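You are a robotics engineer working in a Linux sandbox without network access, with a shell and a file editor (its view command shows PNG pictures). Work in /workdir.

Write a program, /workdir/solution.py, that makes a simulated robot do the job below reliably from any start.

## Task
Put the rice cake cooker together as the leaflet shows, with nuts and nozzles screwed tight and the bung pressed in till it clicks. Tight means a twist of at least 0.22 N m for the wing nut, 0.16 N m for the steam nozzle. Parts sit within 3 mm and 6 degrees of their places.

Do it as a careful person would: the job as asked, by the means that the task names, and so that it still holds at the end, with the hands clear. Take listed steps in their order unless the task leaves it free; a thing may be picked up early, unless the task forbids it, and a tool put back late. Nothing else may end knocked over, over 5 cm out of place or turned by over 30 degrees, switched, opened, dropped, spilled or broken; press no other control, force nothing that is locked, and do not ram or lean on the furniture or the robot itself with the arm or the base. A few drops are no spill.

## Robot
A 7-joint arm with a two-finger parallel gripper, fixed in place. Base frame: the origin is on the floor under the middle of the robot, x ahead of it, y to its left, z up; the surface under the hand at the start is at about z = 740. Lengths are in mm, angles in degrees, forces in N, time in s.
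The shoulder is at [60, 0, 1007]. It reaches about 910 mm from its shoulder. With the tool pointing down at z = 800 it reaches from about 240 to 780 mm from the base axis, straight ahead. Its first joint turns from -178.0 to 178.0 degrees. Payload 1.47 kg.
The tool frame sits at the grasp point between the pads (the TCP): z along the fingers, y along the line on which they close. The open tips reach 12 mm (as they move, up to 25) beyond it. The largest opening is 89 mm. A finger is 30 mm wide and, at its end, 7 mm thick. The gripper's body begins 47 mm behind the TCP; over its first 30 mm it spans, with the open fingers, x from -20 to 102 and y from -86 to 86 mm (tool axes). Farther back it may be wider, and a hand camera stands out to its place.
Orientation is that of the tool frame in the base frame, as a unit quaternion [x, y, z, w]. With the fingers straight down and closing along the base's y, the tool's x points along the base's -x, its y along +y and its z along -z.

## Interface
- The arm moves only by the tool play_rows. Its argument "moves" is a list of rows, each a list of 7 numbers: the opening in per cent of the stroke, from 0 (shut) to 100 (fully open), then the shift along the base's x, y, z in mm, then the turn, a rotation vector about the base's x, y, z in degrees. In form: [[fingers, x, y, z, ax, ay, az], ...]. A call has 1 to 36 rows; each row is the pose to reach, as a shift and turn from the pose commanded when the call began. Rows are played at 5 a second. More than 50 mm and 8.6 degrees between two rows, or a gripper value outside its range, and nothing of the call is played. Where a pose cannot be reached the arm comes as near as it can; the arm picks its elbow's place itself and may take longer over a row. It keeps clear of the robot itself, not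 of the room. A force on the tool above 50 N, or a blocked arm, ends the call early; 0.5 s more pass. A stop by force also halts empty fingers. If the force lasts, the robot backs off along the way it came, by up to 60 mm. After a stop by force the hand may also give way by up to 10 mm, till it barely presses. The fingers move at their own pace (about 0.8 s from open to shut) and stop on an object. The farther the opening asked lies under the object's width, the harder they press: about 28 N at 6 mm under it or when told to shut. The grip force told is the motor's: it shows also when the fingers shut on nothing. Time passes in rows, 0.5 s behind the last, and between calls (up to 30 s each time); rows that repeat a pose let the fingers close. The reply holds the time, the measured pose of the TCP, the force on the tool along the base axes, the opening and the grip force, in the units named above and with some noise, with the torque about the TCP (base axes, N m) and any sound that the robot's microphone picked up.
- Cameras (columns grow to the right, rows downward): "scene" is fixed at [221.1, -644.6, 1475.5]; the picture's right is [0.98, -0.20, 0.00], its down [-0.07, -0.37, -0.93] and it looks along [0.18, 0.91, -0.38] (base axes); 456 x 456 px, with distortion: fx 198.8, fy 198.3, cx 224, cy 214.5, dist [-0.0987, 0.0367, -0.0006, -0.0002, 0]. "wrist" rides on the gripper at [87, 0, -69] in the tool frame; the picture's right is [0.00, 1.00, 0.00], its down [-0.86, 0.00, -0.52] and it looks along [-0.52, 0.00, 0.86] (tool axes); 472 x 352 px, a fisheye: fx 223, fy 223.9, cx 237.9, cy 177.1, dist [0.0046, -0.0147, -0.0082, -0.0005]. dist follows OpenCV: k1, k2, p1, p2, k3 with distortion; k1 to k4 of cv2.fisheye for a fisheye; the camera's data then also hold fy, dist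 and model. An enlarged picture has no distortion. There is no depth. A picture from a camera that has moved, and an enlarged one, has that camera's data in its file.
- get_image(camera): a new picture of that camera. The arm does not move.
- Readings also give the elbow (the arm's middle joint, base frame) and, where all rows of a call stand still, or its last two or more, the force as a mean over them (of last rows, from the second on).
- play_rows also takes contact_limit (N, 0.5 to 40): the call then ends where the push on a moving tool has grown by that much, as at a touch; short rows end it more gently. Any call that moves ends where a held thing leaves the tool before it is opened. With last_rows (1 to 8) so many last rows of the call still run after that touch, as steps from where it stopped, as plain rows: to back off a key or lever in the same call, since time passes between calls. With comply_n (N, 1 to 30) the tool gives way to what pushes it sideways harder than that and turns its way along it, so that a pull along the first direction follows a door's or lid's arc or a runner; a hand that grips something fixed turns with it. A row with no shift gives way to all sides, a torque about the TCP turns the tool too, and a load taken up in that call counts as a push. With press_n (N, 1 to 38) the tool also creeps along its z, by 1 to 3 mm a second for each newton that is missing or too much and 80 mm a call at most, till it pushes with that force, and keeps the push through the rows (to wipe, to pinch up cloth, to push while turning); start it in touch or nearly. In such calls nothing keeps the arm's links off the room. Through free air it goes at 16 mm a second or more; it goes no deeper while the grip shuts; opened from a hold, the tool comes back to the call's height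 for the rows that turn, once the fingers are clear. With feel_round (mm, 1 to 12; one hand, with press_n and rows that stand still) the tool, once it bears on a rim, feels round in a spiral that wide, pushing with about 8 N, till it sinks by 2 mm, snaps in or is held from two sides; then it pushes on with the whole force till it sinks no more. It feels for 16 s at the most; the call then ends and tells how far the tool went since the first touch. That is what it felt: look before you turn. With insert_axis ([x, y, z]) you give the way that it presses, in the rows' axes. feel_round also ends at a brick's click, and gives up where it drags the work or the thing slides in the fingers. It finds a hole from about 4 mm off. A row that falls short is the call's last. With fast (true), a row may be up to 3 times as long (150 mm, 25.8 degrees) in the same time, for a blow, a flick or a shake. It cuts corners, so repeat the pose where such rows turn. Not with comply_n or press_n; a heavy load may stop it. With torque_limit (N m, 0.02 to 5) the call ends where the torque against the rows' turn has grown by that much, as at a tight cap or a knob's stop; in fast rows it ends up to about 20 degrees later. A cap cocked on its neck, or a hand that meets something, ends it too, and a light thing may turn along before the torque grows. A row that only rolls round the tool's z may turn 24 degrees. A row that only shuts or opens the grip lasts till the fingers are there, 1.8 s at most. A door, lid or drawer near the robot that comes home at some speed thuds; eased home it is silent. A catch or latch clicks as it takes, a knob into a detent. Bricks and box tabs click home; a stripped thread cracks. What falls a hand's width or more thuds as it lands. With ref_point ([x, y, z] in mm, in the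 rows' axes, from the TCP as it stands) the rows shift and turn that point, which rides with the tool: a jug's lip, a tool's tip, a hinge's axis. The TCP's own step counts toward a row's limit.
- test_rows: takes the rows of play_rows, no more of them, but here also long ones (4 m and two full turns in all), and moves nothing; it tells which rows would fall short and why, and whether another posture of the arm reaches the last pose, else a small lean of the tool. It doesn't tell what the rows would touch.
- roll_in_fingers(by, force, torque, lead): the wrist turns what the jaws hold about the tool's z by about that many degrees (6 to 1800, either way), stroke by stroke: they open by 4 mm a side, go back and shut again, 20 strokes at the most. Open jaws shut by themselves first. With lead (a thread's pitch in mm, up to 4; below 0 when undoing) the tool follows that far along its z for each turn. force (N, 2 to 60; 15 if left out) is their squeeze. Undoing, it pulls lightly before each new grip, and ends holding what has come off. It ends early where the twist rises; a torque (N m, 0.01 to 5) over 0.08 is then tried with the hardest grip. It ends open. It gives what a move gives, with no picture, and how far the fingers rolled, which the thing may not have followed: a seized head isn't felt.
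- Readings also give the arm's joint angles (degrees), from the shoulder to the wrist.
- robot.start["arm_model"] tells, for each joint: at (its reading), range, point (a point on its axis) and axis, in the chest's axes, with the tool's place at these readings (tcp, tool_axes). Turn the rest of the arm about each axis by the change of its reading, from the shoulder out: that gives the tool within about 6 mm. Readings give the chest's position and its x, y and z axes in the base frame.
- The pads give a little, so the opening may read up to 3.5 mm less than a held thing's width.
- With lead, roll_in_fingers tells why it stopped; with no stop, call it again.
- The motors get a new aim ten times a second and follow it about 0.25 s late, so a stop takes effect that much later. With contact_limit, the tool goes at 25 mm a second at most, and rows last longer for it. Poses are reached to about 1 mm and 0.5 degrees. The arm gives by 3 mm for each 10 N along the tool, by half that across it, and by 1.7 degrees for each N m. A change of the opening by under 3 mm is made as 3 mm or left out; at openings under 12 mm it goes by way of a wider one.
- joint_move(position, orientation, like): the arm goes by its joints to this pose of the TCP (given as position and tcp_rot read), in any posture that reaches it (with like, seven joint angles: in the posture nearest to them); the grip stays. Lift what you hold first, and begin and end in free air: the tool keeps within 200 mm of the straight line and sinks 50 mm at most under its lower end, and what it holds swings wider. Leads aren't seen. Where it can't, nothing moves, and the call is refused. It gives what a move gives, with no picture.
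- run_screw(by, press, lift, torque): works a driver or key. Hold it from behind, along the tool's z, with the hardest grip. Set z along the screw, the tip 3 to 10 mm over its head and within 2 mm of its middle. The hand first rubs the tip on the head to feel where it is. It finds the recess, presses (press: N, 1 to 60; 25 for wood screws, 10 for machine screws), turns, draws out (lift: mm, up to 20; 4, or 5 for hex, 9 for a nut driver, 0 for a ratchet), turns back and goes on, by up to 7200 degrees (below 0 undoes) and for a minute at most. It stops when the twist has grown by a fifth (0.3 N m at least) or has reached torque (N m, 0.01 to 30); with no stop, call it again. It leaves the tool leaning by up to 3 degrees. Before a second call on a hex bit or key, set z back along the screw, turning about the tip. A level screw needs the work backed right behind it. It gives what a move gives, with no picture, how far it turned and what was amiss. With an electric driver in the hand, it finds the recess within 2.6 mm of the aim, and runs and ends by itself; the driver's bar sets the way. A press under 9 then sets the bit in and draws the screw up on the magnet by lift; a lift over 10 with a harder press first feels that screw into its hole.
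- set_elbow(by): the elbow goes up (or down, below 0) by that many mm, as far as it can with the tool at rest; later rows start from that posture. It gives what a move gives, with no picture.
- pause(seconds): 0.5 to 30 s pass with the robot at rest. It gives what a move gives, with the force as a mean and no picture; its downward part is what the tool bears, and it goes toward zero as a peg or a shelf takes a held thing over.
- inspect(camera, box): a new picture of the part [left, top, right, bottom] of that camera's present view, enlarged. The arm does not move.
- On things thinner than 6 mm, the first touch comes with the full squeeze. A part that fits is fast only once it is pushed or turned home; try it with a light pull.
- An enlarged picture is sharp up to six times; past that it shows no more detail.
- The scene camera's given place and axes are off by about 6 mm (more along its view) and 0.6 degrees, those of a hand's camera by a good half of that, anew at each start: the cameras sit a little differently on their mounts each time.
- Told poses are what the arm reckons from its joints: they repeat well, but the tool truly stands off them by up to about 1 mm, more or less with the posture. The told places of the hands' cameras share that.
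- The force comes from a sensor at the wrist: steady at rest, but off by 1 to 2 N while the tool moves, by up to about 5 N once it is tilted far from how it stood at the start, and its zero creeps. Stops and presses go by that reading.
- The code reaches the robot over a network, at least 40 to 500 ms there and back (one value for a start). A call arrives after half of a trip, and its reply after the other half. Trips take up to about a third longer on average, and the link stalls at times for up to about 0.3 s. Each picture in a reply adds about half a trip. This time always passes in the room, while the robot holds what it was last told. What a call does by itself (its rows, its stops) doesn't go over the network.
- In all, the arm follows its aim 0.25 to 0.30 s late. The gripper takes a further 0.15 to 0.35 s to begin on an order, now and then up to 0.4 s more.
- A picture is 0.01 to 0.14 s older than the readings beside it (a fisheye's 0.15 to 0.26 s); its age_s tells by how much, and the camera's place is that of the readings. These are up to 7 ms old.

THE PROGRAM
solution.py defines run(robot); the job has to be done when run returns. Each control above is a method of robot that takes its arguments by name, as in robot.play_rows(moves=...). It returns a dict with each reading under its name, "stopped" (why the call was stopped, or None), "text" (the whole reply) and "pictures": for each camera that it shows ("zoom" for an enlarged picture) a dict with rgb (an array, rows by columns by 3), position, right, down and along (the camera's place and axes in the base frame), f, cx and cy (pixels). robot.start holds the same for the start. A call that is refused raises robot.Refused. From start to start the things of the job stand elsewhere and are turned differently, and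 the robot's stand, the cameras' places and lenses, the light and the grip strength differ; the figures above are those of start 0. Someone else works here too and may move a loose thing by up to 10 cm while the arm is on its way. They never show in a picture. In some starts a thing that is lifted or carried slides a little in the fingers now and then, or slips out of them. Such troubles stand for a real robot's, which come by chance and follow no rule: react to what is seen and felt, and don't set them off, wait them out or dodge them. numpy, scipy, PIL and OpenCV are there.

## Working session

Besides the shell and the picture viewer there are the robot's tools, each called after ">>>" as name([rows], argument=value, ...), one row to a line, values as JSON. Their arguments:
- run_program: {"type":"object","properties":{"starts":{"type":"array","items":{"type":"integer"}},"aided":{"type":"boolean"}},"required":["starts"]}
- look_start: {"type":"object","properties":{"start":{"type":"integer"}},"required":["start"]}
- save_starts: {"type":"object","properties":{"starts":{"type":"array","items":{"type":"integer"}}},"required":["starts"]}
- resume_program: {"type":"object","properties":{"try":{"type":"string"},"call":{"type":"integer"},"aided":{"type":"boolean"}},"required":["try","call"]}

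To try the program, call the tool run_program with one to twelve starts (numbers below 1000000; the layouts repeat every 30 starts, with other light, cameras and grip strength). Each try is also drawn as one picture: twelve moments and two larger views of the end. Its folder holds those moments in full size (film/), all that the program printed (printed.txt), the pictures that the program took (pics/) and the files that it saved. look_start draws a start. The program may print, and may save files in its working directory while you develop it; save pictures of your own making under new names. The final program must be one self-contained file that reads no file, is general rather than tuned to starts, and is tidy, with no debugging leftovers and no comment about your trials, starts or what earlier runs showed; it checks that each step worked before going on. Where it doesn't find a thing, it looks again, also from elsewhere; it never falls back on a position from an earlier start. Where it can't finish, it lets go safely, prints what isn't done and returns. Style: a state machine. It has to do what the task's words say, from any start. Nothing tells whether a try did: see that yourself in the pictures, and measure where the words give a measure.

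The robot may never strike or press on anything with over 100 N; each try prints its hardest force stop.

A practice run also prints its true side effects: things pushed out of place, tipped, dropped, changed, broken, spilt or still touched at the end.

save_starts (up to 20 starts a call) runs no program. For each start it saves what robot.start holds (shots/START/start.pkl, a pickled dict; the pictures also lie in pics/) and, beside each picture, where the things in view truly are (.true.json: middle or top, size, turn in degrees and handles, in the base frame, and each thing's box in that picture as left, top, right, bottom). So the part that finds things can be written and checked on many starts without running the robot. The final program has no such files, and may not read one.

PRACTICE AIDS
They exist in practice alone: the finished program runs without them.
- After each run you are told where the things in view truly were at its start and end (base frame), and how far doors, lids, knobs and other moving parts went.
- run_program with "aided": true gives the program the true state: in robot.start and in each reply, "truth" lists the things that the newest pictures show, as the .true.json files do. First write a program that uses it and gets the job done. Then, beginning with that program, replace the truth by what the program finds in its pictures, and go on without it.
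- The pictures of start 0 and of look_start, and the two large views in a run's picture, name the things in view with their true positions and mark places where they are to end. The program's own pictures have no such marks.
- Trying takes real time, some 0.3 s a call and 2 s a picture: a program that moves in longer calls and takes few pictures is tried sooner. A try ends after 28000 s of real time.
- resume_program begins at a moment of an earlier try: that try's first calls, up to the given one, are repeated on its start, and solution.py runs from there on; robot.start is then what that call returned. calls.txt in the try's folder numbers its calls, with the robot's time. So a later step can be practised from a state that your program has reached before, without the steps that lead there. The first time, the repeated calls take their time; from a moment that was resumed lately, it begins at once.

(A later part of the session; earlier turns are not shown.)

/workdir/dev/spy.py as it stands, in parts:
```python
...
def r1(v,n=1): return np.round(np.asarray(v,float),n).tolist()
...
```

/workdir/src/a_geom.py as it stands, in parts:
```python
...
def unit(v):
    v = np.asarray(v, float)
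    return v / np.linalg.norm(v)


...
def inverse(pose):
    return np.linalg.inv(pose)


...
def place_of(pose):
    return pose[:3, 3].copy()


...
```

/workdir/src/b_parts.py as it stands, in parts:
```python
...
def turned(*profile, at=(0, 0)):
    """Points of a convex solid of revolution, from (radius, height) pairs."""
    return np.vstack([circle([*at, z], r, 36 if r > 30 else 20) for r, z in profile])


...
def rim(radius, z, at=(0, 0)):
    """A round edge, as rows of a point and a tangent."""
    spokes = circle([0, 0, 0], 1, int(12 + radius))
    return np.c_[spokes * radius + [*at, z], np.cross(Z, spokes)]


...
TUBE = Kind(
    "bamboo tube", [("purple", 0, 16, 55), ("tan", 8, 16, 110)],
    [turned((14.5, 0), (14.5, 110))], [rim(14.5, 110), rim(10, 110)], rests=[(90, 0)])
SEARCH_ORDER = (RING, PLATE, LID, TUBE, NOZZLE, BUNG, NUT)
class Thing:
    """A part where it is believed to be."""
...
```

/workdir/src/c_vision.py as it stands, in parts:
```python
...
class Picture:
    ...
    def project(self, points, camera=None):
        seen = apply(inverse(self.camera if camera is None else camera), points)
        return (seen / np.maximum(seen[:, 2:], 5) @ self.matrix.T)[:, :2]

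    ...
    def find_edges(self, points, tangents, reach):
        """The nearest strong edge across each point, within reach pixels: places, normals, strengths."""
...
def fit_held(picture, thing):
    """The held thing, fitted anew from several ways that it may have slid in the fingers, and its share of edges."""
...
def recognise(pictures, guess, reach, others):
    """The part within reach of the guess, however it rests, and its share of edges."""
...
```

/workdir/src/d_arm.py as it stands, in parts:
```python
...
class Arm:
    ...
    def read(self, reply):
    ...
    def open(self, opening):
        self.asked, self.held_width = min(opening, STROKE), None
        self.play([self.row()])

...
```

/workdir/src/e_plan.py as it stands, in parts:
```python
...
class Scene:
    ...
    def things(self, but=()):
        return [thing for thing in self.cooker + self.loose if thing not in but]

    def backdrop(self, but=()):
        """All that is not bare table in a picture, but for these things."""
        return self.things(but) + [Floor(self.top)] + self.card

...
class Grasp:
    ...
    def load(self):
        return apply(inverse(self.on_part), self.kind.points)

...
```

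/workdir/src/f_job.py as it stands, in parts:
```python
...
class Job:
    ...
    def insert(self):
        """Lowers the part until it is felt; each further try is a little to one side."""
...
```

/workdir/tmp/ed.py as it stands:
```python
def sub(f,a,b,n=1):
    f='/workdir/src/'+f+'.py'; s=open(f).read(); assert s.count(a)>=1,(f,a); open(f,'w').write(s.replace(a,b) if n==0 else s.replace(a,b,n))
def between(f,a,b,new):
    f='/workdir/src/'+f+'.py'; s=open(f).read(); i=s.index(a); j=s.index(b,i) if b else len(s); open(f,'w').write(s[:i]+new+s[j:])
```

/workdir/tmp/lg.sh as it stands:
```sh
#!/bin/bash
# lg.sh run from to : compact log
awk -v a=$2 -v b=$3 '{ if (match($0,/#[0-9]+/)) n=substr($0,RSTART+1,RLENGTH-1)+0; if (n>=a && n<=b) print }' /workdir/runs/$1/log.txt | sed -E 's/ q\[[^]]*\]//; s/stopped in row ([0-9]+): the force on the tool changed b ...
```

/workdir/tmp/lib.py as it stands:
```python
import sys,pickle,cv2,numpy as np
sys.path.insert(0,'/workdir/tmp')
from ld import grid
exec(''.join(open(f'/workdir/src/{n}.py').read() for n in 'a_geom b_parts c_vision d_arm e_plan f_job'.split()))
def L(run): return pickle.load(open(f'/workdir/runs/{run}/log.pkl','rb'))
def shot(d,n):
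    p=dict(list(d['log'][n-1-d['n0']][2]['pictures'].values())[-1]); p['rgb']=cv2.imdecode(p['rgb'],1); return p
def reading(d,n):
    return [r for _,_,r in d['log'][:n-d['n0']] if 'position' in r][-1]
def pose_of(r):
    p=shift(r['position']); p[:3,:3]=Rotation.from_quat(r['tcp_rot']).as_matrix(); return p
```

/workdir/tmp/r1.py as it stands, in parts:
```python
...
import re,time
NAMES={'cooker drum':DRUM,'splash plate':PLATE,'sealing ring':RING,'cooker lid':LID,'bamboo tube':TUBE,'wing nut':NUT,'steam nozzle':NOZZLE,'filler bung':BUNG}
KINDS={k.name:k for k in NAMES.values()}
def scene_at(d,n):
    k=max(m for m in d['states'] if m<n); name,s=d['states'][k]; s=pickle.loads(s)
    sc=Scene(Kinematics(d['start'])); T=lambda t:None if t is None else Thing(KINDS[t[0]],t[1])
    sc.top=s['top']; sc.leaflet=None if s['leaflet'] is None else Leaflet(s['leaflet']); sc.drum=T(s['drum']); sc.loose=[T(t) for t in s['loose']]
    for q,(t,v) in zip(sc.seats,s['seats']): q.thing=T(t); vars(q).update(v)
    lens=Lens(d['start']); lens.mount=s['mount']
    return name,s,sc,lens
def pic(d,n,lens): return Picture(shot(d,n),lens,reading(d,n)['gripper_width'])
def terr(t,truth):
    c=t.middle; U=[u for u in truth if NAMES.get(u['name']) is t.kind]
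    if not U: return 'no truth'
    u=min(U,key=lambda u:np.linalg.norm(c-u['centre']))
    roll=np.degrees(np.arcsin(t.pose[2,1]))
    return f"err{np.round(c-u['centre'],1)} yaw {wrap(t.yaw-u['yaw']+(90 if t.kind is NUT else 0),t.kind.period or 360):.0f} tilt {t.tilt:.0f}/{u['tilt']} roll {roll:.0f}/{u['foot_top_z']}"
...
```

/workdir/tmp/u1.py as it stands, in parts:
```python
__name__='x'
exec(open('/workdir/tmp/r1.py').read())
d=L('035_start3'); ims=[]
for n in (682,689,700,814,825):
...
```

View /workdir/tmp/a.png

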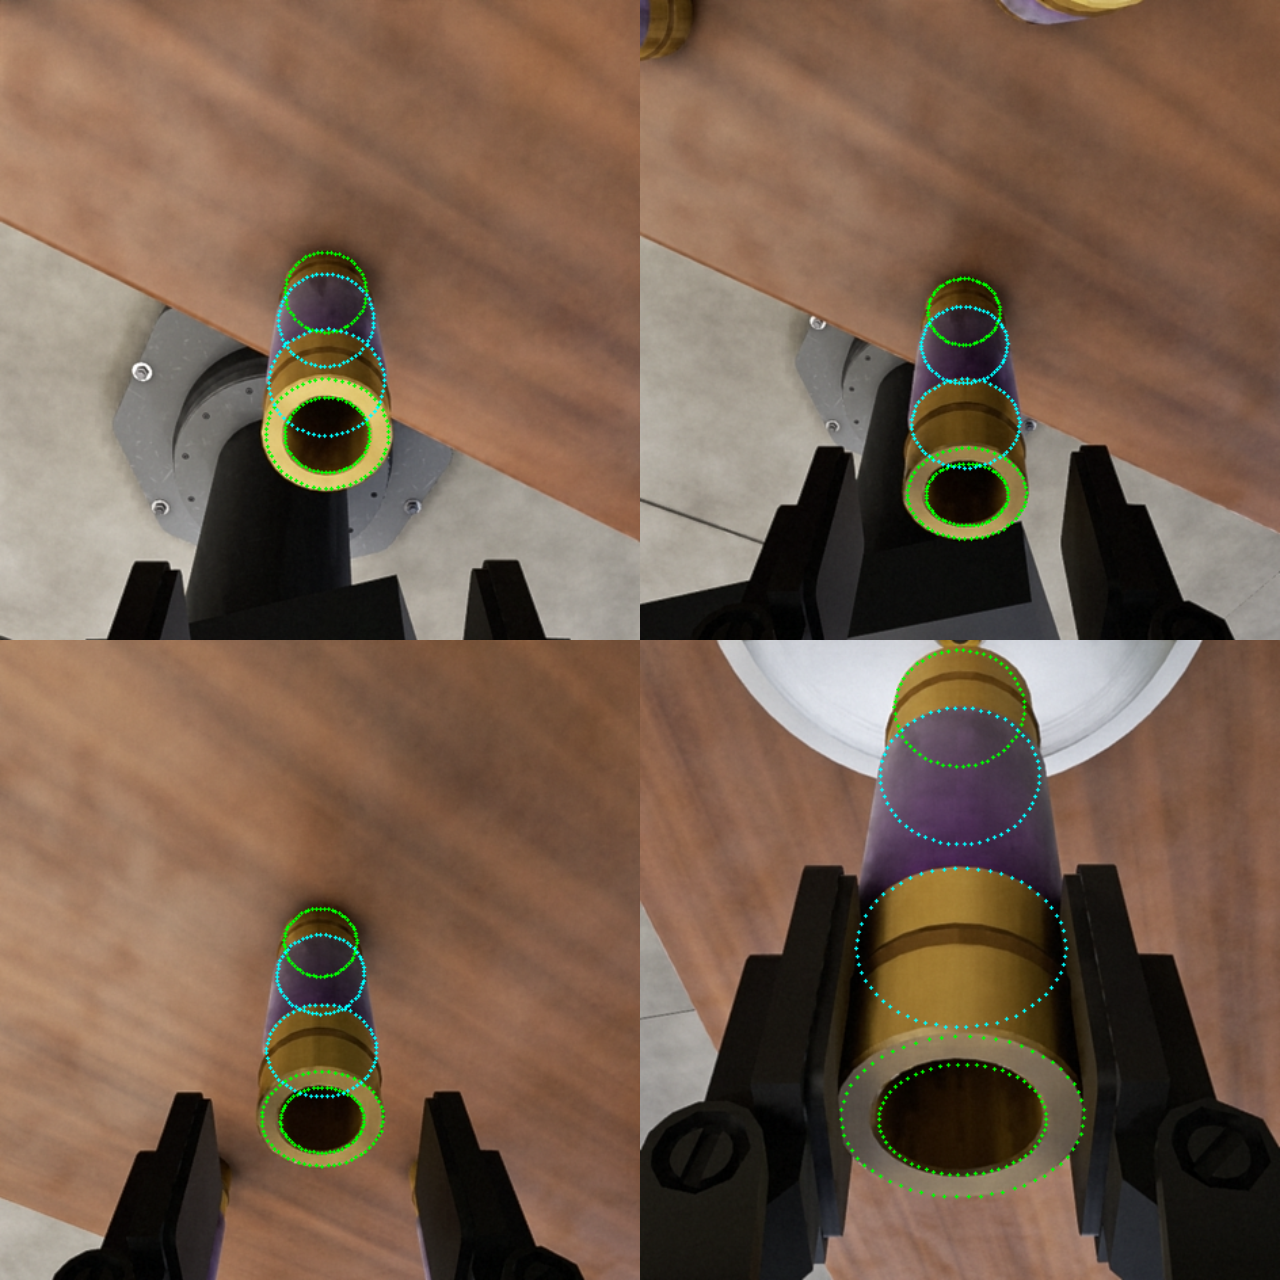

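```bash
cd /workdir; cat > tmp/u2.py <<'E'
__name__='x'
exec(open('/workdir/tmp/r1.py').read())
res={}
for run in ('035_start3','035_start5'):
  d=L(run)
  for n,(nm,kw,r) in enumerate(d['log'],1):
    if nm!='inspect' or n<100: continue
    name,s,sc,lens=scene_at(d,n)
    if name!='pick': continue
    t=sc.things()[s['plan'][0]]
    if t.kind is not TUBE: continue
    p=pic(d,n,lens)
    tr=[u for u in r['truth'] if u['name']=='bamboo tube']
    u=min(tr,key=lambda u:np.linalg.norm(t.middle-u['centre']))
    c=np.array(u['centre'])-Z*55; eye=place_of(p.camera)
    side=unit(np.cross(eye-c,Z))
    for z in range(2,110,6):
        pts=np.array([c+Z*z+side*15.5,c+Z*z-side*15.5]); f,nrm,st=p.find_edges(pts,np.array([Z,Z]),8)
        if st.min()>4: res.setdefault(z,[]).append(15.5*np.linalg.norm(f[0]-f[1])/np.linalg.norm(np.subtract(*p.project(pts))))
    for r0,z in ((14.7,110),(10.3,110)):
        e=rim(r0,z); pts=e[:,:3]+c; f,nrm,st=p.find_edges(pts,e[:,3:],5); q=p.project(pts); m=q.mean(0)
        res.setdefault((r0,z),[]).append(r0*np.mean(np.linalg.norm(f-f.mean(0),axis=1))/np.mean(np.linalg.norm(q-m,axis=1)))
for k,v in res.items(): print(k,len(v),np.round(np.percentile(v,[25,50,75]),2))
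E
python3 tmp/u2.py
```

```text
2 23 [15.83 15.98 16.29]
8 23 [16.   16.08 16.51]
14 23 [15.76 16.15 16.41]
20 23 [15.83 16.44 16.57]
26 23 [16.22 16.6  16.67]
32 23 [16.09 16.59 16.68]
38 23 [16.06 16.47 16.6 ]
44 23 [15.91 16.33 16.53]
50 23 [16.17 16.47 16.59]
56 23 [15.58 16.42 16.57]
62 23 [15.42 15.68 16.37]
68 23 [15.61 15.85 15.92]
74 23 [15.13 15.48 15.93]
80 23 [15.48 15.83 16.03]
86 23 [16.19 16.37 16.46]
92 23 [16.07 16.42 16.48]
98 23 [15.02 15.51 15.72]
104 23 [15.33 15.46 15.7 ]
(14.7, 110) 23 [15.01 15.05 15.13]
(10.3, 110) 23 [10.06 10.17 10.29]
```

```bash
cd /workdir; for r in 033_start3 035_start3 035_start5 035_start0 035_start1; do echo $r; ls -la --time-style=full-iso runs/$r | head -12 | awk '{print $6,$7,$9}' | tr '\n' ';' | cut -c1-600; echo; tail -1 runs/$r/calls.txt; done; ls -la --time-style=full-iso runs/035_start3/pics | sed -n '4p;5p;$p'; ls runs/035_start3/pics | wc -l;  ls -la --time-style=full-iso solution.py
```

```text
033_start3
  ;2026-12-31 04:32:42.965914251 .;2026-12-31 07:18:24.210333556 ..;1970-01-01 00:00:00.000000000 calls.txt;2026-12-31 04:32:42.705914240 film;1970-01-01 00:00:00.000000000 film.png;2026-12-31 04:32:21.753913356 log.pkl;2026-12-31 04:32:21.718569617 log.txt;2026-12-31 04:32:15.814751614 pics;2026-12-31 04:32:21.718569617 printed.txt;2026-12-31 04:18:08.856742433 solution.py;

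739 1084.6 s joint_move
035_start3
  ;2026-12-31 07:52:37.490420160 .;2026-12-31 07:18:24.210333556 ..;1970-01-01 00:00:00.000000000 calls.txt;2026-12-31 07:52:37.390420155 film;1970-01-01 00:00:00.000000000 film.png;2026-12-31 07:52:00.254418589 log.pkl;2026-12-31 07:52:00.150418585 log.txt;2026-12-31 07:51:59.237679740 pics;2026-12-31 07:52:00.150418585 printed.txt;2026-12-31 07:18:14.428748195 solution.py;

1239 1955.1 s inspect
035_start5
  ;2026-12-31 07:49:36.254412515 .;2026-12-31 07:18:24.210333556 ..;1970-01-01 00:00:00.000000000 calls.txt;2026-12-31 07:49:35.542412485 film;1970-01-01 00:00:00.000000000 film.png;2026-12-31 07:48:48.594410505 log.pkl;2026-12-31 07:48:48.494410501 log.txt;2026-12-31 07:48:43.553624416 pics;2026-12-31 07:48:48.492553159 printed.txt;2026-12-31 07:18:23.956333229 solution.py;

1143 2001.4 s play_rows
035_start0
  ;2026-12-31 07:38:50.690385287 .;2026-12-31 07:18:24.210333556 ..;1970-01-01 00:00:00.000000000 calls.txt;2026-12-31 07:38:50.630385284 film;1970-01-01 00:00:00.000000000 film.png;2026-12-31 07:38:18.658383936 log.pkl;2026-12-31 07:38:18.618383934 log.txt;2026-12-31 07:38:10.006377338 pics;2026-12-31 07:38:18.618383934 printed.txt;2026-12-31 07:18:14.199573691 solution.py;

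700 1483.8 s inspect
035_start1
  ;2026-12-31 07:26:22.194353716 .;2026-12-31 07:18:24.210333556 ..;1970-01-01 00:00:00.000000000 calls.txt;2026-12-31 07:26:22.070353711 film;1970-01-01 00:00:00.000000000 film.png;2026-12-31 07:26:04.686352978 log.pkl;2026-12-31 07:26:04.650352976 log.txt;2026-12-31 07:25:55.981786213 pics;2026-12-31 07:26:04.650352976 printed.txt;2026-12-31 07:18:14.286333137 solution.py;

394 639.7 s play_rows
-rw-r--r-- 1 agent agent    276 1970-01-01 00:00:00.000000000 +0000 000_scene.json
-rw-r--r-- 1 agent agent 297593 1970-01-01 00:00:00.000000000 +0000 000_scene.png
-rw-r--r-- 1 agent agent 275342 1970-01-01 00:00:00.000000000 +0000 998_zoom.png
438
-rw-r--r-- 1 agent agent 90781 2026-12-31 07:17:57.564049952 +0000 solution.py
```

```bash
cd /workdir; python3 - <<'E'
import sys; sys.path.insert(0,'tmp')
from ed import *
sub('b_parts','[turned((14.5, 0), (14.5, 110))], [rim(14.5, 110), rim(10, 110)]','[turned((15, 0), (15.8, 12), (16.1, 55), (15.8, 98), (15, 110))], [rim(15, 110), rim(10.15, 110)]')
E
cat tmp/dr.py; python3 tmp/dr.py 035_start0 035_start1 035_start3 035_start5 035_start12 035_start18; grep -h -B0 "TROUBLE" runs/035_*/log.txt | sort | uniq -c
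```

```text
import sys,pickle,numpy as np
# drops: where the tool was and where the thing came to rest
for run in sys.argv[1:]:
    d=pickle.load(open(f'/workdir/runs/{run}/log.pkl','rb')); log=d['log']
    for n,(nm,kw,r) in enumerate(log):
        if 'left the tool' in (r.get('stopped') or ''):
            k=max(m for m in d['states'] if m<=n+d['n0']); name,s=d['states'][k]; s=pickle.loads(s)
            kind=s['plan'][1]['kind']; prev=[x for _,_,x in log[:n] if 'position' in x][-1]
            seen=[]
            for _,_,x in log[n+1:n+45]:
                for u in x.get('truth',[]):
                    if kind.split()[-1] in u['name']:
                        e=(tuple(int(c) for c in u['centre']),u['tilt'])
                        if e not in seen and np.hypot(u['centre'][0]-r['position'][0],u['centre'][1]-r['position'][1])<260: seen.append(e)
            print(run[4:],f'#{n+1+d["n0"]}',name,kind,nm[:4],'from',np.int32(prev['position']),'at',np.int32(r['position']),'dt %.1f'%(r['time']-prev['time']),r['stopped'][:16],seen[:4])
start0 #125 pick steam nozzle play from [452 283 804] at [443 269 854] dt 1.6 stopped in row 4 [((421, 254, 751), 102), ((390, 335, 751), 101), ((339, 382, 751), 102)]
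start0 #520 carry steam nozzle join from [702 161 867] at [531 396 986] dt 2.5 the held thing l [((421, 254, 751), 102), ((759, 464, 751), 102), ((498, 408, 891), 0)]
start3 #213 pick wing nut play from [294 633 794] at [294 634 849] dt 1.7 stopped in row 4 [((294, 634, 751), 0), ((294, 634, 752), 0)]
start3 #371 carry steam nozzle join from [507 111 937] at [508 111 938] dt 0.7 the held thing l [((340, 259, 751), 101), ((530, 29, 751), 102), ((529, 29, 751), 102), ((529, 29, 787), 102)]
start5 #146 carry wing nut join from [-24 611 920] at [ 99 558 945] dt 1.4 the held thing l [((2, 705, 748), 90)]
start5 #397 transfer steam nozzle join from [165 533 852] at [195 631 847] dt 2.9 the held thing l [((113, 472, 751), 101), ((164, 576, 751), 102), ((164, 576, 751), 101), ((164, 575, 786), 101)]
start18 #49 carry splash plate join from [ 572 -216  918] at [ 571 -216  989] dt 1.5 the held thing l [((549, -222, 786), 0)]
start18 #370 pick wing nut play from [556 236 787] at [557 237 838] dt 1.3 stopped in row 4 []
      5 !! TROUBLE carry the part slipped out of the fingers
      2 !! TROUBLE check the cooker's edges are not where they should be
      1 !! TROUBLE choose no wing nut was found
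      3 !! TROUBLE choose there is no way to take the steam nozzle
      6 !! TROUBLE insert the bamboo tube does not go onto its seat
      1 !! TROUBLE pick the fingers closed to 20 mm, not to 39 mm
      1 !! TROUBLE pick the fingers closed to 27 mm, not to 39 mm
      1 !! TROUBLE pick the fingers closed to 28 mm, not to 39 mm
      3 !! TROUBLE pick the part slipped out of the fingers
      1 !! TROUBLE pick the steam nozzle is not where it was
      1 !! TROUBLE pick the wing nut is not where it was
      1 !! TROUBLE recover the arm was stopped: it fell short
      2 !! TROUBLE transfer the part slipped out of the fingers
     27 --
```

```bash
cd /workdir; cat > tmp/u3.py <<'E'
__name__='x'
exec(open('/workdir/tmp/r1.py').read())
for run in ('035_start3','035_start5'):
  d=L(run); last=None
  for n,(nm,kw,r) in enumerate(d['log'],1):
    if nm!='inspect' or n<100: continue
    name,s,sc,lens=scene_at(d,n)
    if not s['plan'] or name not in('pick','insert'): continue
    t=sc.things()[s['plan'][0]]
    if t.kind is not TUBE: continue
    p=pic(d,n,lens)
    if name=='pick':
        share,seen=recognise([p],t,16,sc.backdrop([t])); print(run,n,'pick %.2f'%share,terr(seen,r['truth'])); last=None
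    elif last is None:
        last=1
        T=Thing(TUBE,p.tool@inverse(s['plan'][1]['on_part'])); share,seen=fit_held(p,T); print(run,n,'held %.2f'%share,terr(T,r['truth']),'->',terr(seen,r['truth']))
E
python3 tmp/u3.py | sed 's/roll [^ ]* [^ ]*//g'
```

```text
035_start3 682 pick 0.85 err[-0.2  0.1  0. ] yaw 147 tilt 0/0 
035_start3 686 pick 0.76 err[-0.1  0.5  0. ] yaw 147 tilt 0/0 
035_start3 689 pick 0.59 err[0.3 2.9 0. ] yaw 147 tilt 0/0 
035_start3 700 held 0.87 err[-3.2  4.7 -0.1] yaw 144 tilt 0/1  -> err[-2.   2.5  0.1] yaw 144 tilt 4/1 
035_start3 811 pick 0.95 err[-0.8  0.3  0. ] yaw 138 tilt 0/0 
035_start3 814 pick 0.91 err[-0.4  0.5  0. ] yaw 138 tilt 0/0 
035_start3 825 held 0.98 err[-0.1  0.6 -0.3] yaw 138 tilt 0/1  -> err[-1.   1.5  1.1] yaw 138 tilt 1/1 
035_start3 932 pick 0.89 err[-1.   0.3  0. ] yaw -1 tilt 0/0 
035_start3 935 pick 0.92 err[-1.   0.4  0. ] yaw -1 tilt 0/0 
035_start3 946 held 0.97 err[-1.3  0.4 -0.3] yaw -1 tilt 0/1  -> err[-2.1  1.6  1.1] yaw -1 tilt 1/1 
035_start3 1007 pick 0.91 err[-0.6  0.4  0. ] yaw 153 tilt 0/0 
035_start3 1010 pick 0.93 err[-0.7  0.8  0. ] yaw 153 tilt 0/0 
035_start3 1020 held 0.93 err[-1.5  0.9  0.2] yaw 153 tilt 0/0  -> err[-2.1  1.6  1.3] yaw 153 tilt 1/0 
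035_start3 1066 pick 0.91 err[-0.6  0.4  0. ] yaw 130 tilt 0/0 
035_start3 1069 pick 0.84 err[0.2 0.5 0. ] yaw 130 tilt 0/0 
035_start3 1081 held 0.84 err[-1.3  0.9  0.2] yaw 130 tilt 0/1  -> err[-2.1  1.9  1.4] yaw 130 tilt 1/1 
035_start3 1193 pick 0.95 err[-0.8  0.9  0. ] yaw 134 tilt 0/0 
035_start3 1196 pick 0.92 err[-0.8  1.3  0. ] yaw 134 tilt 0/0 
035_start3 1208 held 0.95 err[-0.7  1.2  4.2] yaw 134 tilt 0/0  -> err[-1.6  1.9  1.2] yaw 134 tilt 0/0 
035_start5 730 pick 0.74 err[-1.3  1.2  0. ] yaw -56 tilt 0/0 
035_start5 733 pick 0.84 err[-1.2  0.5  0. ] yaw -56 tilt 0/0 
035_start5 744 held 0.94 err[-0.7  1.1  4.1] yaw -52 tilt 0/1  -> err[-1.4  1.5  1.8] yaw -52 tilt 1/1 
035_start5 765 pick 0.91 err[-0.7  0.8  0. ] yaw -168 tilt 0/0 
035_start5 768 pick 0.85 err[-0.9  0.9  0. ] yaw -168 tilt 0/0 
035_start5 778 held 0.96 err[-0.7  0.3 -0.2] yaw -168 tilt 0/0  -> err[-1.6  1.9  1.3] yaw -168 tilt 0/0 
035_start5 808 pick 0.92 err[-0.9 -0.   0. ] yaw 137 tilt 0/0 
035_start5 811 pick 0.90 err[-1.5 -0.2  0. ] yaw 137 tilt 0/0 
035_start5 823 held 0.93 err[-0.1 -0.   0.2] yaw 137 tilt 0/0  -> err[-1.   1.2  1.2] yaw 137 tilt 0/0 
035_start5 936 pick 0.95 err[-0.6  0.7  0. ] yaw 129 tilt 0/0 
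035_start5 939 pick 0.94 err[-0.7  0.5  0. ] yaw 129 tilt 0/0 
035_start5 951 held 0.97 err[-0.5  0.4 -0.1] yaw 128 tilt 0/0  -> err[-1.4  1.6  1.4] yaw 128 tilt 0/0 
035_start5 1060 pick 0.90 err[-0.8  0.7  0. ] yaw 117 tilt 0/0 
035_start5 1063 pick 0.93 err[-0.8  0.5  0. ] yaw 117 tilt 0/0 
035_start5 1075 held 0.96 err[ 0.4  0.2 -0.2] yaw 116 tilt 0/0  -> err[-1.   1.9  1.6] yaw 116 tilt 1/0 
```

```bash
cd /workdir; tmp/lg.sh 035_start1 215 240 190; echo ...; tmp/lg.sh 035_start1 366 382 190; grep "^==" runs/035_start12/log.txt | tail -12 | cut -c1-140; grep "^==" runs/035_start18/log.txt | tail -32 | cut -c1-140; cat dev/x1.py
```

```text
 REC #215 wing nut 0.95 moved [0.2,-0.5,0] 0 err[-0.7,-0.1,0.5] yaw0.3 tilt 90/90
 #216 t353.3 play 1 [57.9,0.2,-0.5,0,0,0,0] p[334.6,37.6,791.5] w52.1 F[-0.5,-0.2,0.4] M-0.03 
 #217 t355.2 play 6 [57.9,0,0,-22.8,0,0,0] {cl4} p[334.4,37.3,768.8] w52.1 F[-0.5,-0.1,0.3] M-0.02 
 #218 t356.8 play 2 [0,0,0,0,0,0,0] p[334.4,37.2,769] w40.1 F[-0.52,-0.26,0.58] M-0.03 
 #219 t357.9 play 2 [0,0,0,22.8,0,0,0] p[334.3,37.6,791] w40.1 F[-0.3,-0.2,0] M-0.02 
 #220 t359.4 play 4 [0,-6,-31.8,44.5,0,0,0] p[328.4,5.7,836.3] w40.1 F[-0.5,-0.1,0.2] M-0.03 
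== #220 t359.4 transfer seat wing nut 
 #221 t360.7 join p[379,-194.4,848.7] w40.1 F[0,-0.7,0.4] M0.06 
 #222 t362.1 play 3 [0,0,0,-58,0,0,0] p[379.2,-193.7,790.6] w40.1 F[-0.1,-0.7,0.6] M0.07 
 #223 t364.6 play 12 [0,0,0,-34,0,0,0] {cl3} p[379.4,-193.7,769] w40.1 F[-0.6,-0.8,1.7] M0.07 TOUCH r10 
 #224 t366.1 play 1 [62.4,0,0,0,0,0,0] p[379.4,-193.6,769] w55.7 F[-0.2,-0.79,0.98] M0.07 
 #225 t367.7 play 5 [62.4,0,0,80.1,0,0,0] p[379.5,-193.3,849] w55.7 F[-0.1,-0.7,0.7] M0.07 
== #225 t367.7 choose seat wing nut 
== #225 t367.7 pick seat wing nut wing nut tilt 90 at [389,-190,748] r380 lean 12 to [441,-220,740]
 #226 t369.1 play 1 [57.9,0,0,0,0,0,0] p[379.6,-193.5,848.9] w51.7 F[-0.26,-0.77,0.69] M0.06 
 #227 t374.4 join p[374.8,-195.1,843.3] w51.7 F[-0.6,-0.7,0.3] M0.02 
 REC #229 wing nut 0.95 moved [-0.9,2.5,0] -1 err[-1.8,-0.5,0.5] yaw-1.0 tilt 90/90
 #230 t377.8 play 3 [57.9,9.8,6.5,-53.6,0,0,-1] p[385.6,-189.1,790.4] w51.7 F[-0.5,-0.6,0.5] M0.02 
 REC #232 wing nut 0.85 moved [-0.2,-0.1,0] -1 err[-2,-0.6,0.5] yaw-1.8 tilt 90/90
 #233 t380.0 play 1 [57.9,-0.2,-0.1,0.2,0,0,-0.8] p[385.4,-188.9,790.3] w51.7 F[-0.5,-0.7,0.3] M0.02 
 #234 t381.8 play 6 [57.9,0,0,-23,0,0,0] {cl4} p[384.6,-189.2,767.8] w51.7 F[-0.5,-0.9,0.4] M0.03 
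 #235 t383.4 play 2 [0,0,0,0,0,0,0] p[386.2,-190.8,772.6] w27.2 F[-1.27,-0.2,7.66] M0.03 
!! TROUBLE pick the fingers closed to 27 mm,not to 39 mm
== #235 t383.4 recover seat wing nut 
 #236 t385.9 play 1 [44.1,0,0,0,0,0,0] p[386.4,-190.7,775.1] w38.8 F[-0.54,-0.59,0.75] M0.02 
 #237 t386.8 play 1 [44.1,-2,1.9,15.3,-0.9,0.2,-0.3] p[383,-186.7,783.2] w38.8 F[-0.4,-0.6,0.3] M0.02 
 #238 t388.2 play 4 [44.1,-9.4,-5.6,61,0.6,-0.2,0.2] p[373.1,-192.7,843.9] w38.8 F[-0.5,-0.6,0.3] M0.02 
== #238 t388.2 survey seat wing nut 
 #239 t389.9 play 1 [100,0,0,0,0,0,0] p[373.2,-192.7,843.7] w88.3 F[-0.57,-0.53,0.32] M0.02 
 #240 t392.9 join p[434.8,-375.7,1126.5] w88.3 F[-0.1,-0.4,0.7] M0.04 
...
 #366 t596.9 play 2 [0,10.1,-7.3,-9.3,-0.8,-6,-13.6] p[398.5,-274.3,809.6] w40.1 F[-0.6,-0.6,0.2] M0.05 
 #367 t598.0 play 2 [0,8.1,-5.6,-6.4,0.1,-6.8,-13.2] p[407.2,-279.6,803.3] w40.1 F[-0.4,-0.6,0] M0.04 
 #368 t599.9 play 2 [0,6.1,-3.9,-3.6,1.1,-7.5,-12.8] p[413.5,-283.2,799.8] w40.1 F[-0.6,-0.8,0.1] M0.07 
 #369 t600.9 play 2 [0,4,-2.2,-0.8,2,-8.2,-12.2] p[417.1,-285,799.3] w40.1 F[-0.5,-0.8,0] M0.09 
 #370 t604.0 join p[397.7,-263.4,848.7] w40.1 F[0.4,-0.3,0.6] M0.0 
 #371 t605.3 play 3 [0,0,0,-58,0,0,0] p[398.6,-263.5,790.9] w40.1 F[0.5,-0.2,0.9] M-0.01 
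 #372 t607.9 play 12 [0,0,0,-34,0,0,0] {cl3} p[398.7,-263.3,769.5] w40.1 F[0.4,0,0.8] M-0.03 TOUCH r10 
 #373 t609.3 play 1 [62.4,0,0,0,0,0,0] p[398.7,-263.3,769.7] w55.7 F[0.42,0,0.89] M-0.04 
 #374 t610.9 play 5 [62.4,0,0,79.4,0,0,0] p[398.1,-262.9,849.2] w55.7 F[0.5,-0.1,0.9] M-0.03 
== #374 t610.9 choose seat wing nut 
== #374 t610.9 pick seat wing nut wing nut tilt 0 at [407,-271,751] r440 lean 0 seat
 #375 t612.4 play 1 [27,0,0,0,0,0,0] p[398.3,-263.1,849.4] w23.6 F[0.49,-0.07,0.85] M-0.04 
 #376 t613.8 join p[398.7,-262.1,919.5] w23.6 F[0.4,-0.1,1] M-0.01 
 #377 t616.5 join p[407.2,-270.8,850.7] w23.6 F[-0.8,-0.7,0.1] M0.0 
 REC #379 wing nut 0.80 moved [10.5,-6.8,-3.9] -0 err[-0.8,0.3,0.3] yaw-0.1 tilt 119/118
== #379 t616.5 choose seat wing nut 
== #379 t616.5 pick seat wing nut wing nut tilt 119 at [417,-278,747] r452 lean 12 to [407,-271,740]
 #380 t619.7 play 1 [57.9,0,0,0,0,0,0] p[407.1,-270.9,850.7] w51.7 F[-0.81,-0.84,0.02] M0.0 
 #381 t622.3 join p[430,-286.4,846.6] w51.7 F[-1,-0.4,-0.3] M-0.03 
== #208 t318.3 carry seat wing nut 
== #212 t324.3 insert seat wing nut 
== #214 t328.7 start_thread seat wing nut 
== #217 t333.5 run_nut seat wing nut 
== #237 t408.8 check seat wing nut 
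== #244 t419.2 choose seat wing nut 
== #244 t419.2 pick seat wing nut wing nut tilt 90 at [333.0, 261.0, 748.0] r378 lean 12 to [472.0, 201.0, 748.0]
== #257 t438.4 transfer seat wing nut 
== #264 t451.6 choose seat wing nut 
== #264 t451.6 pick seat wing nut wing nut tilt 90 at [482.0, 206.0, 748.0] r470 lean 12 to [536.0, 232.0, 740.0]
== #274 t463.4 recover seat wing nut 
== #276 t465.9 recover seat wing nut 
== #142 t213.6 pick seat lid lid tilt 0 at [566.0, 372.0, 755.0] r628 lean 0 seat
== #154 t229.5 carry seat lid 
== #155 t231.4 insert seat lid 
== #159 t237.0 release seat lid 
== #161 t239.4 seated seat lid 
== #161 t239.4 check seat lid 
== #168 t246.1 choose seat lid 
== #168 t246.1 recover seat wing nut 
== #170 t250.2 survey seat wing nut 
== #207 t297.8 look_closer seat wing nut 
== #207 t297.8 choose seat wing nut 
== #207 t297.8 pick seat wing nut wing nut tilt 90 at [270.0, 9.0, 748.0] r210 lean 12 to [524.0, -187.0, 740.0]
== #220 t328.2 transfer seat wing nut 
== #236 t349.4 choose seat wing nut 
== #236 t349.4 pick seat wing nut wing nut tilt 0 at [524.0, -187.0, 751.0] r500 lean 0 seat
== #249 t366.2 carry seat wing nut 
== #250 t367.3 recover seat wing nut 
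== #252 t369.7 survey seat wing nut 
== #292 t424.1 look_closer seat wing nut 
== #292 t424.1 choose seat wing nut 
== #292 t424.1 pick seat wing nut wing nut tilt 0 at [520.0, -184.0, 751.0] r495 lean 0 seat
== #304 t452.9 carry seat wing nut 
== #308 t455.8 insert seat wing nut 
== #310 t459.9 start_thread seat wing nut 
== #313 t464.7 run_nut seat wing nut 
== #333 t534.2 check seat wing nut 
== #340 t543.1 choose seat wing nut 
== #340 t543.1 pick seat wing nut wing nut tilt 90 at [266.0, 100.0, 748.0] r229 lean 24 to [568.0, 256.0, 748.0]
== #353 t562.6 transfer seat wing nut 
== #358 t572.2 choose seat wing nut 
== #358 t572.2 pick seat wing nut wing nut tilt 90 at [563.0, 245.0, 748.0] r560 lean 0 to [563.0, 245.0, 740.0]
== #370 t588.1 recover seat wing nut 
def run(robot):
    global SPY
    SPY=Spy(robot); job=Job(SPY); arm=job.arm
    goal=tool_pose(np.array([330,-250,1150.]),-105,38,-105)
    job.travel(goal)
    for o in (88.8,60,40,24,4):
        arm.open(o); arm.read(SPY.pause(seconds=1))
        sc=robot.start['pictures']['scene']
        c=apply(inverse(camera_pose(sc)),apply(arm.pose,Z*-50)); u,v=sc['cx']+sc['f']*c[0]/c[2],sc['cy']+sc['f']*c[1]/c[2]
        SPY.inspect(camera='scene',box=[int(u-45),int(v-45),int(u+45),int(v+45)])
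    pickle.dump(dict(log=LOG,states=STATES,start=robot.start,n0=0),open('log.pkl','wb'))
```

```bash
cd /workdir; cat > tmp/u4.py <<'E'
import pickle,sys
for run in sys.argv[1:]:
    d=pickle.load(open(f'runs/{run}/log.pkl','rb')); last=None
    for n,(nm,kw,r) in enumerate(d['log'],1+d['n0']):
        if nm=='roll_in_fingers': print(run,n,'ROLL',r['position'],r['time'],r['text'][:0],{k:v for k,v in r.items() if k.startswith('stopped') or 'roll' in k or 'twist' in k})
        for u in r.get('truth') or []:
            if u['name']=='cooker drum' and nm=='inspect':
                e=(u['centre'][:2],u['yaw'])
                if last is None or abs(e[1]-last[1])>=1.5 or max(abs(a-b) for a,b in zip(e[0],last[0]))>=2: print(run,n,'drum',e,[v[0] for k,v in sorted(d['states'].items()) if k<n][-3:]); last=e
E
python3 tmp/u4.py 035_start0 035_start3 035_start5 | cut -c1-330; cat runs/035_start3/printed.txt | tail -5
```

```text
035_start0 4 drum ([530.0, 440.0], -41.0) ['survey']
035_start0 223 drum ([499.0, 409.0], -42.0) ['transfer', 'pull', 'check']
035_start0 414 drum ([497.0, 409.0], -43.0) ['run_nut', 'tighten_nut', 'check']
035_start0 443 ROLL [498.2, 408.5, 900.1] 938.0  {'stopped': 'the twist at the wrist rose to the torque asked for', 'fingers rolled': 898.0}
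035_start0 449 drum ([497.0, 410.0], -48.0) ['start_thread', 'roll_nozzle', 'check']
035_start0 624 ROLL [464.8, 446.3, 900.6] 1343.5  {'stopped': 'the twist at the wrist rose to the torque asked for', 'fingers rolled': 901.0}
035_start3 4 drum ([461.0, 392.0], -47.0) ['survey']
035_start3 297 drum ([459.0, 391.0], -47.0) ['run_nut', 'tighten_nut', 'check']
035_start3 456 ROLL [461.2, 388.2, 901.3] 809.8  {'stopped': 'the twist at the wrist rose to the torque asked for', 'fingers rolled': 912.0}
035_start3 462 drum ([458.0, 391.0], -50.0) ['start_thread', 'roll_nozzle', 'check']
035_start3 529 ROLL [429.2, 426.1, 899.3] 985.8  {'stopped': 'the twist at the wrist rose to the torque asked for', 'fingers rolled': 879.0}
035_start3 535 drum ([456.0, 387.0], -56.0) ['start_thread', 'roll_nozzle', 'check']
035_start3 634 ROLL [485.7, 343.0, 897.7] 1224.3  {'stopped': 'the twist at the wrist rose to the torque asked for', 'fingers rolled': 909.0}
035_start3 640 drum ([455.0, 388.0], -58.0) ['start_thread', 'roll_nozzle', 'check']
035_start5 4 drum ([332.0, 412.0], -45.0) ['survey']
035_start5 477 ROLL [333.3, 410.8, 901.5] 920.5  {'stopped': 'the twist at the wrist rose to the torque asked for', 'fingers rolled': 895.0}
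035_start5 483 drum ([330.0, 411.0], -50.0) ['start_thread', 'roll_nozzle', 'check']
035_start5 548 ROLL [299.7, 447.1, 902.0] 1093.1  {'stopped': None, 'fingers rolled': 970.0}
035_start5 549 ROLL [300.4, 447.3, 901.4] 1119.8  {'stopped': 'the twist at the wrist rose to the torque asked for', 'fingers rolled': 63.0}
035_start5 555 drum ([317.0, 402.0], -67.0) ['start_thread', 'roll_nozzle', 'check']
035_start5 685 ROLL [337.4, 353.9, 900.9] 1424.1  {'stopped': 'the twist at the wrist rose to the torque asked for', 'fingers rolled': 884.0}
Trouble in carry: the part slipped out of the fingers
Trouble in insert: the bamboo tube does not go onto its seat
Trouble in insert: the bamboo tube does not go onto its seat
Trouble in insert: the bamboo tube does not go onto its seat
The cooker is together.
```

```bash
cd /workdir; for s in 0 1 3 5 12 18; do grep -h "SEATED" runs/035_start$s/log.txt | sed -E "s/^ +SEATED/$s/; s/, /,/g; s/nominal //; s/yaw[^ ]* tilt.*//" ; done; grep -h "FIT.*drumx" runs/035_start{0,5}/log.txt | awk '{print $3,$4,$7}' | tr '\n' ';'
```

```text
0 #57 splash plate 0.39 off [9.9,-0.0,14.4] tilt 15.0 err[-0.6,-0.3,0.0] 
0 #85 sealing ring 0.73 off [0.4,0.0,-1.7] tilt 1.5 err[-0.6,1.2,0.0] 
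0 #112 lid 0.84 off [0.2,0.1,0.6] tilt 0.3 err[-0.3,0.5,0.0] 
0 #298 wing nut 0.60 off [0.8,-0.7,-1.1] tilt 2.3 err[-1.7,0.3,-0.8] 
0 #387 wing nut 0.57 off [0.6,0.4,-0.2] tilt 1.8 err[-1.3,0.6,0.2] 
0 #417 wing nut 0.56 off [0.7,-0.6,-1.0] tilt 2.2 err[-1.3,1.0,0.2] 
0 #633 steam nozzle 0.97 off [-0.3,-2.3,-4.4] tilt 1.5 err[-0.3,0.4,0.0] 
1 #67 splash plate 0.47 off [-0.2,0.1,9.8] tilt 1.8 err[-0.7,-0.7,0.0] 
1 #96 sealing ring 0.73 off [-0.0,0.7,-1.5] tilt 2.3 err[-0.2,-0.7,0.0] 
1 #122 lid 0.86 off [0.1,-0.1,0.6] tilt 0.3 err[-0.7,-0.2,0.0] 
1 #207 wing nut 0.61 off [1.1,0.9,0.7] tilt 2.9 err[-1.5,-0.7,-0.8] 
3 #57 splash plate 0.46 off [0.1,0.0,6.7] tilt 1.6 err[0.1,0.1,0.0] 
3 #86 sealing ring 0.72 off [0.3,-0.1,-1.3] tilt 1.6 err[-0.2,0.6,0.0] 
3 #113 lid 0.83 off [0.1,0.1,0.6] tilt 0.2 err[0.3,0.9,0.0] 
3 #162 wing nut 0.65 off [-0.2,-0.4,-0.8] tilt 2.0 err[-1.0,0.3,-0.8] 
3 #300 wing nut 0.70 off [-0.1,0.3,-1.1] tilt 1.0 err[-0.1,-0.7,0.2] 
3 #333 wing nut 0.68 off [-0.1,0.2,-0.7] tilt 1.9 err[-0.3,0.4,0.2] 
3 #465 steam nozzle 1.01 off [-0.2,0.0,0.1] tilt 0.6 err[0.0,0.4,0.0] 
3 #538 steam nozzle 1.02 off [1.8,-1.6,-5.9] tilt 2.3 err[-1.9,-1.3,0.0] 
3 #643 steam nozzle 0.98 off [-2.1,-1.2,-0.9] tilt 0.3 err[2.2,1.1,0.0] 
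3 #678 bung 0.83 off [0.1,0.7,-0.7] tilt 4.2 err[-0.1,0.7,0.0] 
3 #1002 bamboo tube 0.59 off [0.3,-0.4,1.1] tilt 0.7 err[-6.0,6.5,-7.0] 
3 #1061 bamboo tube 0.50 off [1.5,0.7,3.1] tilt 1.8 err[-6.3,10.5,-9.0] 
3 #1239 bamboo tube 0.63 off [0.2,-1.4,-0.9] tilt 0.7 err[-0.6,0.8,0.0] 
5 #57 splash plate 0.50 off [0.2,0.1,5.8] tilt 1.3 err[-1.4,0.1,0.0] 
5 #86 sealing ring 0.73 off [0.0,0.2,-1.9] tilt 2.2 err[-0.3,0.2,0.0] 
5 #112 lid 0.87 off [0.1,0.3,1.0] tilt 0.1 err[-1.1,0.0,0.0] 
5 #261 wing nut 0.77 off [-0.1,-0.3,0.6] tilt 4.8 err[0.0,0.2,-0.8] 
5 #354 wing nut 0.71 off [-0.0,-0.4,-0.6] tilt 2.0 err[-0.8,1.4,0.2] 
5 #383 wing nut 0.58 off [-0.4,-7.8,-7.6] tilt 0.6 err[-0.1,0.5,0.2] 
5 #486 steam nozzle 1.03 off [-0.1,0.2,0.6] tilt 0.1 err[-0.0,0.3,0.0] 
5 #694 steam nozzle 1.03 off [-0.1,0.0,0.4] tilt 0.2 err[-0.2,0.6,0.0] 
5 #726 bung 0.90 off [-1.0,-0.5,-0.8] tilt 3.9 err[0.0,1.1,0.0] 
5 #760 bamboo tube 0.64 off [2.9,-0.7,13.9] tilt 0.4 err[-0.0,-0.5,0.0] 
5 #804 bamboo tube 0.78 off [-2.8,4.1,6.8] tilt 0.4 err[-1.3,-0.6,0.0] 
12 #63 splash plate 0.45 off [0.4,0.5,5.1] tilt 2.0 err[-0.6,0.5,0.0] 
12 #92 sealing ring 0.78 off [0.2,0.0,-1.9] tilt 1.1 err[0.3,-0.6,0.0] 
12 #119 lid 0.84 off [0.1,-0.1,0.8] tilt 0.1 err[-0.1,0.7,0.0] 
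12 #244 wing nut 0.61 off [1.7,-1.7,2.0] tilt 5.4 err[0.1,1.0,-0.8] 
18 #113 splash plate 0.51 off [-0.6,1.5,10.2] tilt 1.2 err[0.2,-0.5,0.0] 
18 #142 sealing ring 0.71 off [0.2,0.7,-1.5] tilt 1.1 err[1.2,-1.2,0.0] 
18 #168 lid 0.78 off [0.1,0.1,0.5] tilt 0.2 err[0.5,0.3,0.0] 
18 #340 wing nut 0.68 off [0.2,1.0,1.2] tilt 2.8 err[0.9,-0.8,-0.8] 
drumx1 6pic 0.94;drumx1 6pic 0.66;drumx2 2pic 0.70;drumx2 1pic 0.46;drumx3 2pic 0.55;drumx4 2pic 0.65;drumx4 6pic 0.86;drumx4 6pic 0.52;drumx4 2pic 0.61;drumx4 1pic 0.41;drumx5 2pic 0.53;drumx5 1pic 0.32;drumx6 2pic 0.54;drumx6 2pic 0.56;drumx6 1pic 0.62;drumx7 2pic 0.42;drumx7 6pic 0.86;drumx7 6pic 0.51;drumx7 6pic 0.86;drumx7 6pic 0.50;drumx7 1pic 0.63;drumx8 2pic 0.56;drumx8 6pic 0.88;drumx8 6pic 0.51;drumx8 7pic 0.86;drumx8 7pic 0.47;drumx1 6pic 0.95;drumx1 6pic 0.60;drumx2 2pic 0.61;drumx2 1pic 0.49;drumx3 2pic 0.65;drumx4 2pic 0.64;drumx4 5pic 0.86;drumx4 5pic 0.62;drumx4 1pic 0.50;drumx5 2pic 0.61;drumx5 1pic 0.42;drumx6 2pic 0.63;drumx6 2pic 0.61;drumx6 6pic 0.85;drumx6 6pic 0.56;drumx6 1pic 0.62;drumx7 2pic 0.53;drumx7 1pic 0.55;drumx8 2pic 0.21;drumx8 6pic 0.87;drumx8 6pic 0.62;drumx8 5pic 0.87;drumx8 5pic 0.58;drumx8 1pic 0.53;drumx9 2pic 0.68;drumx9 1pic 0.79;drumx10 2pic 0.66;drumx10 1pic 0.58;drumx11 2pic 0.67;drumx11 1pic 0.69;drumx12 2pic 0.57;drumx12 1pic 0.49;drumx12 6pic 0.91;drumx12 6pic 0.51;drumx12 1pic 0.51;drumx12 5pic 0.90;drumx12 5pic 0.54;drumx12 1pic 0.48;
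```

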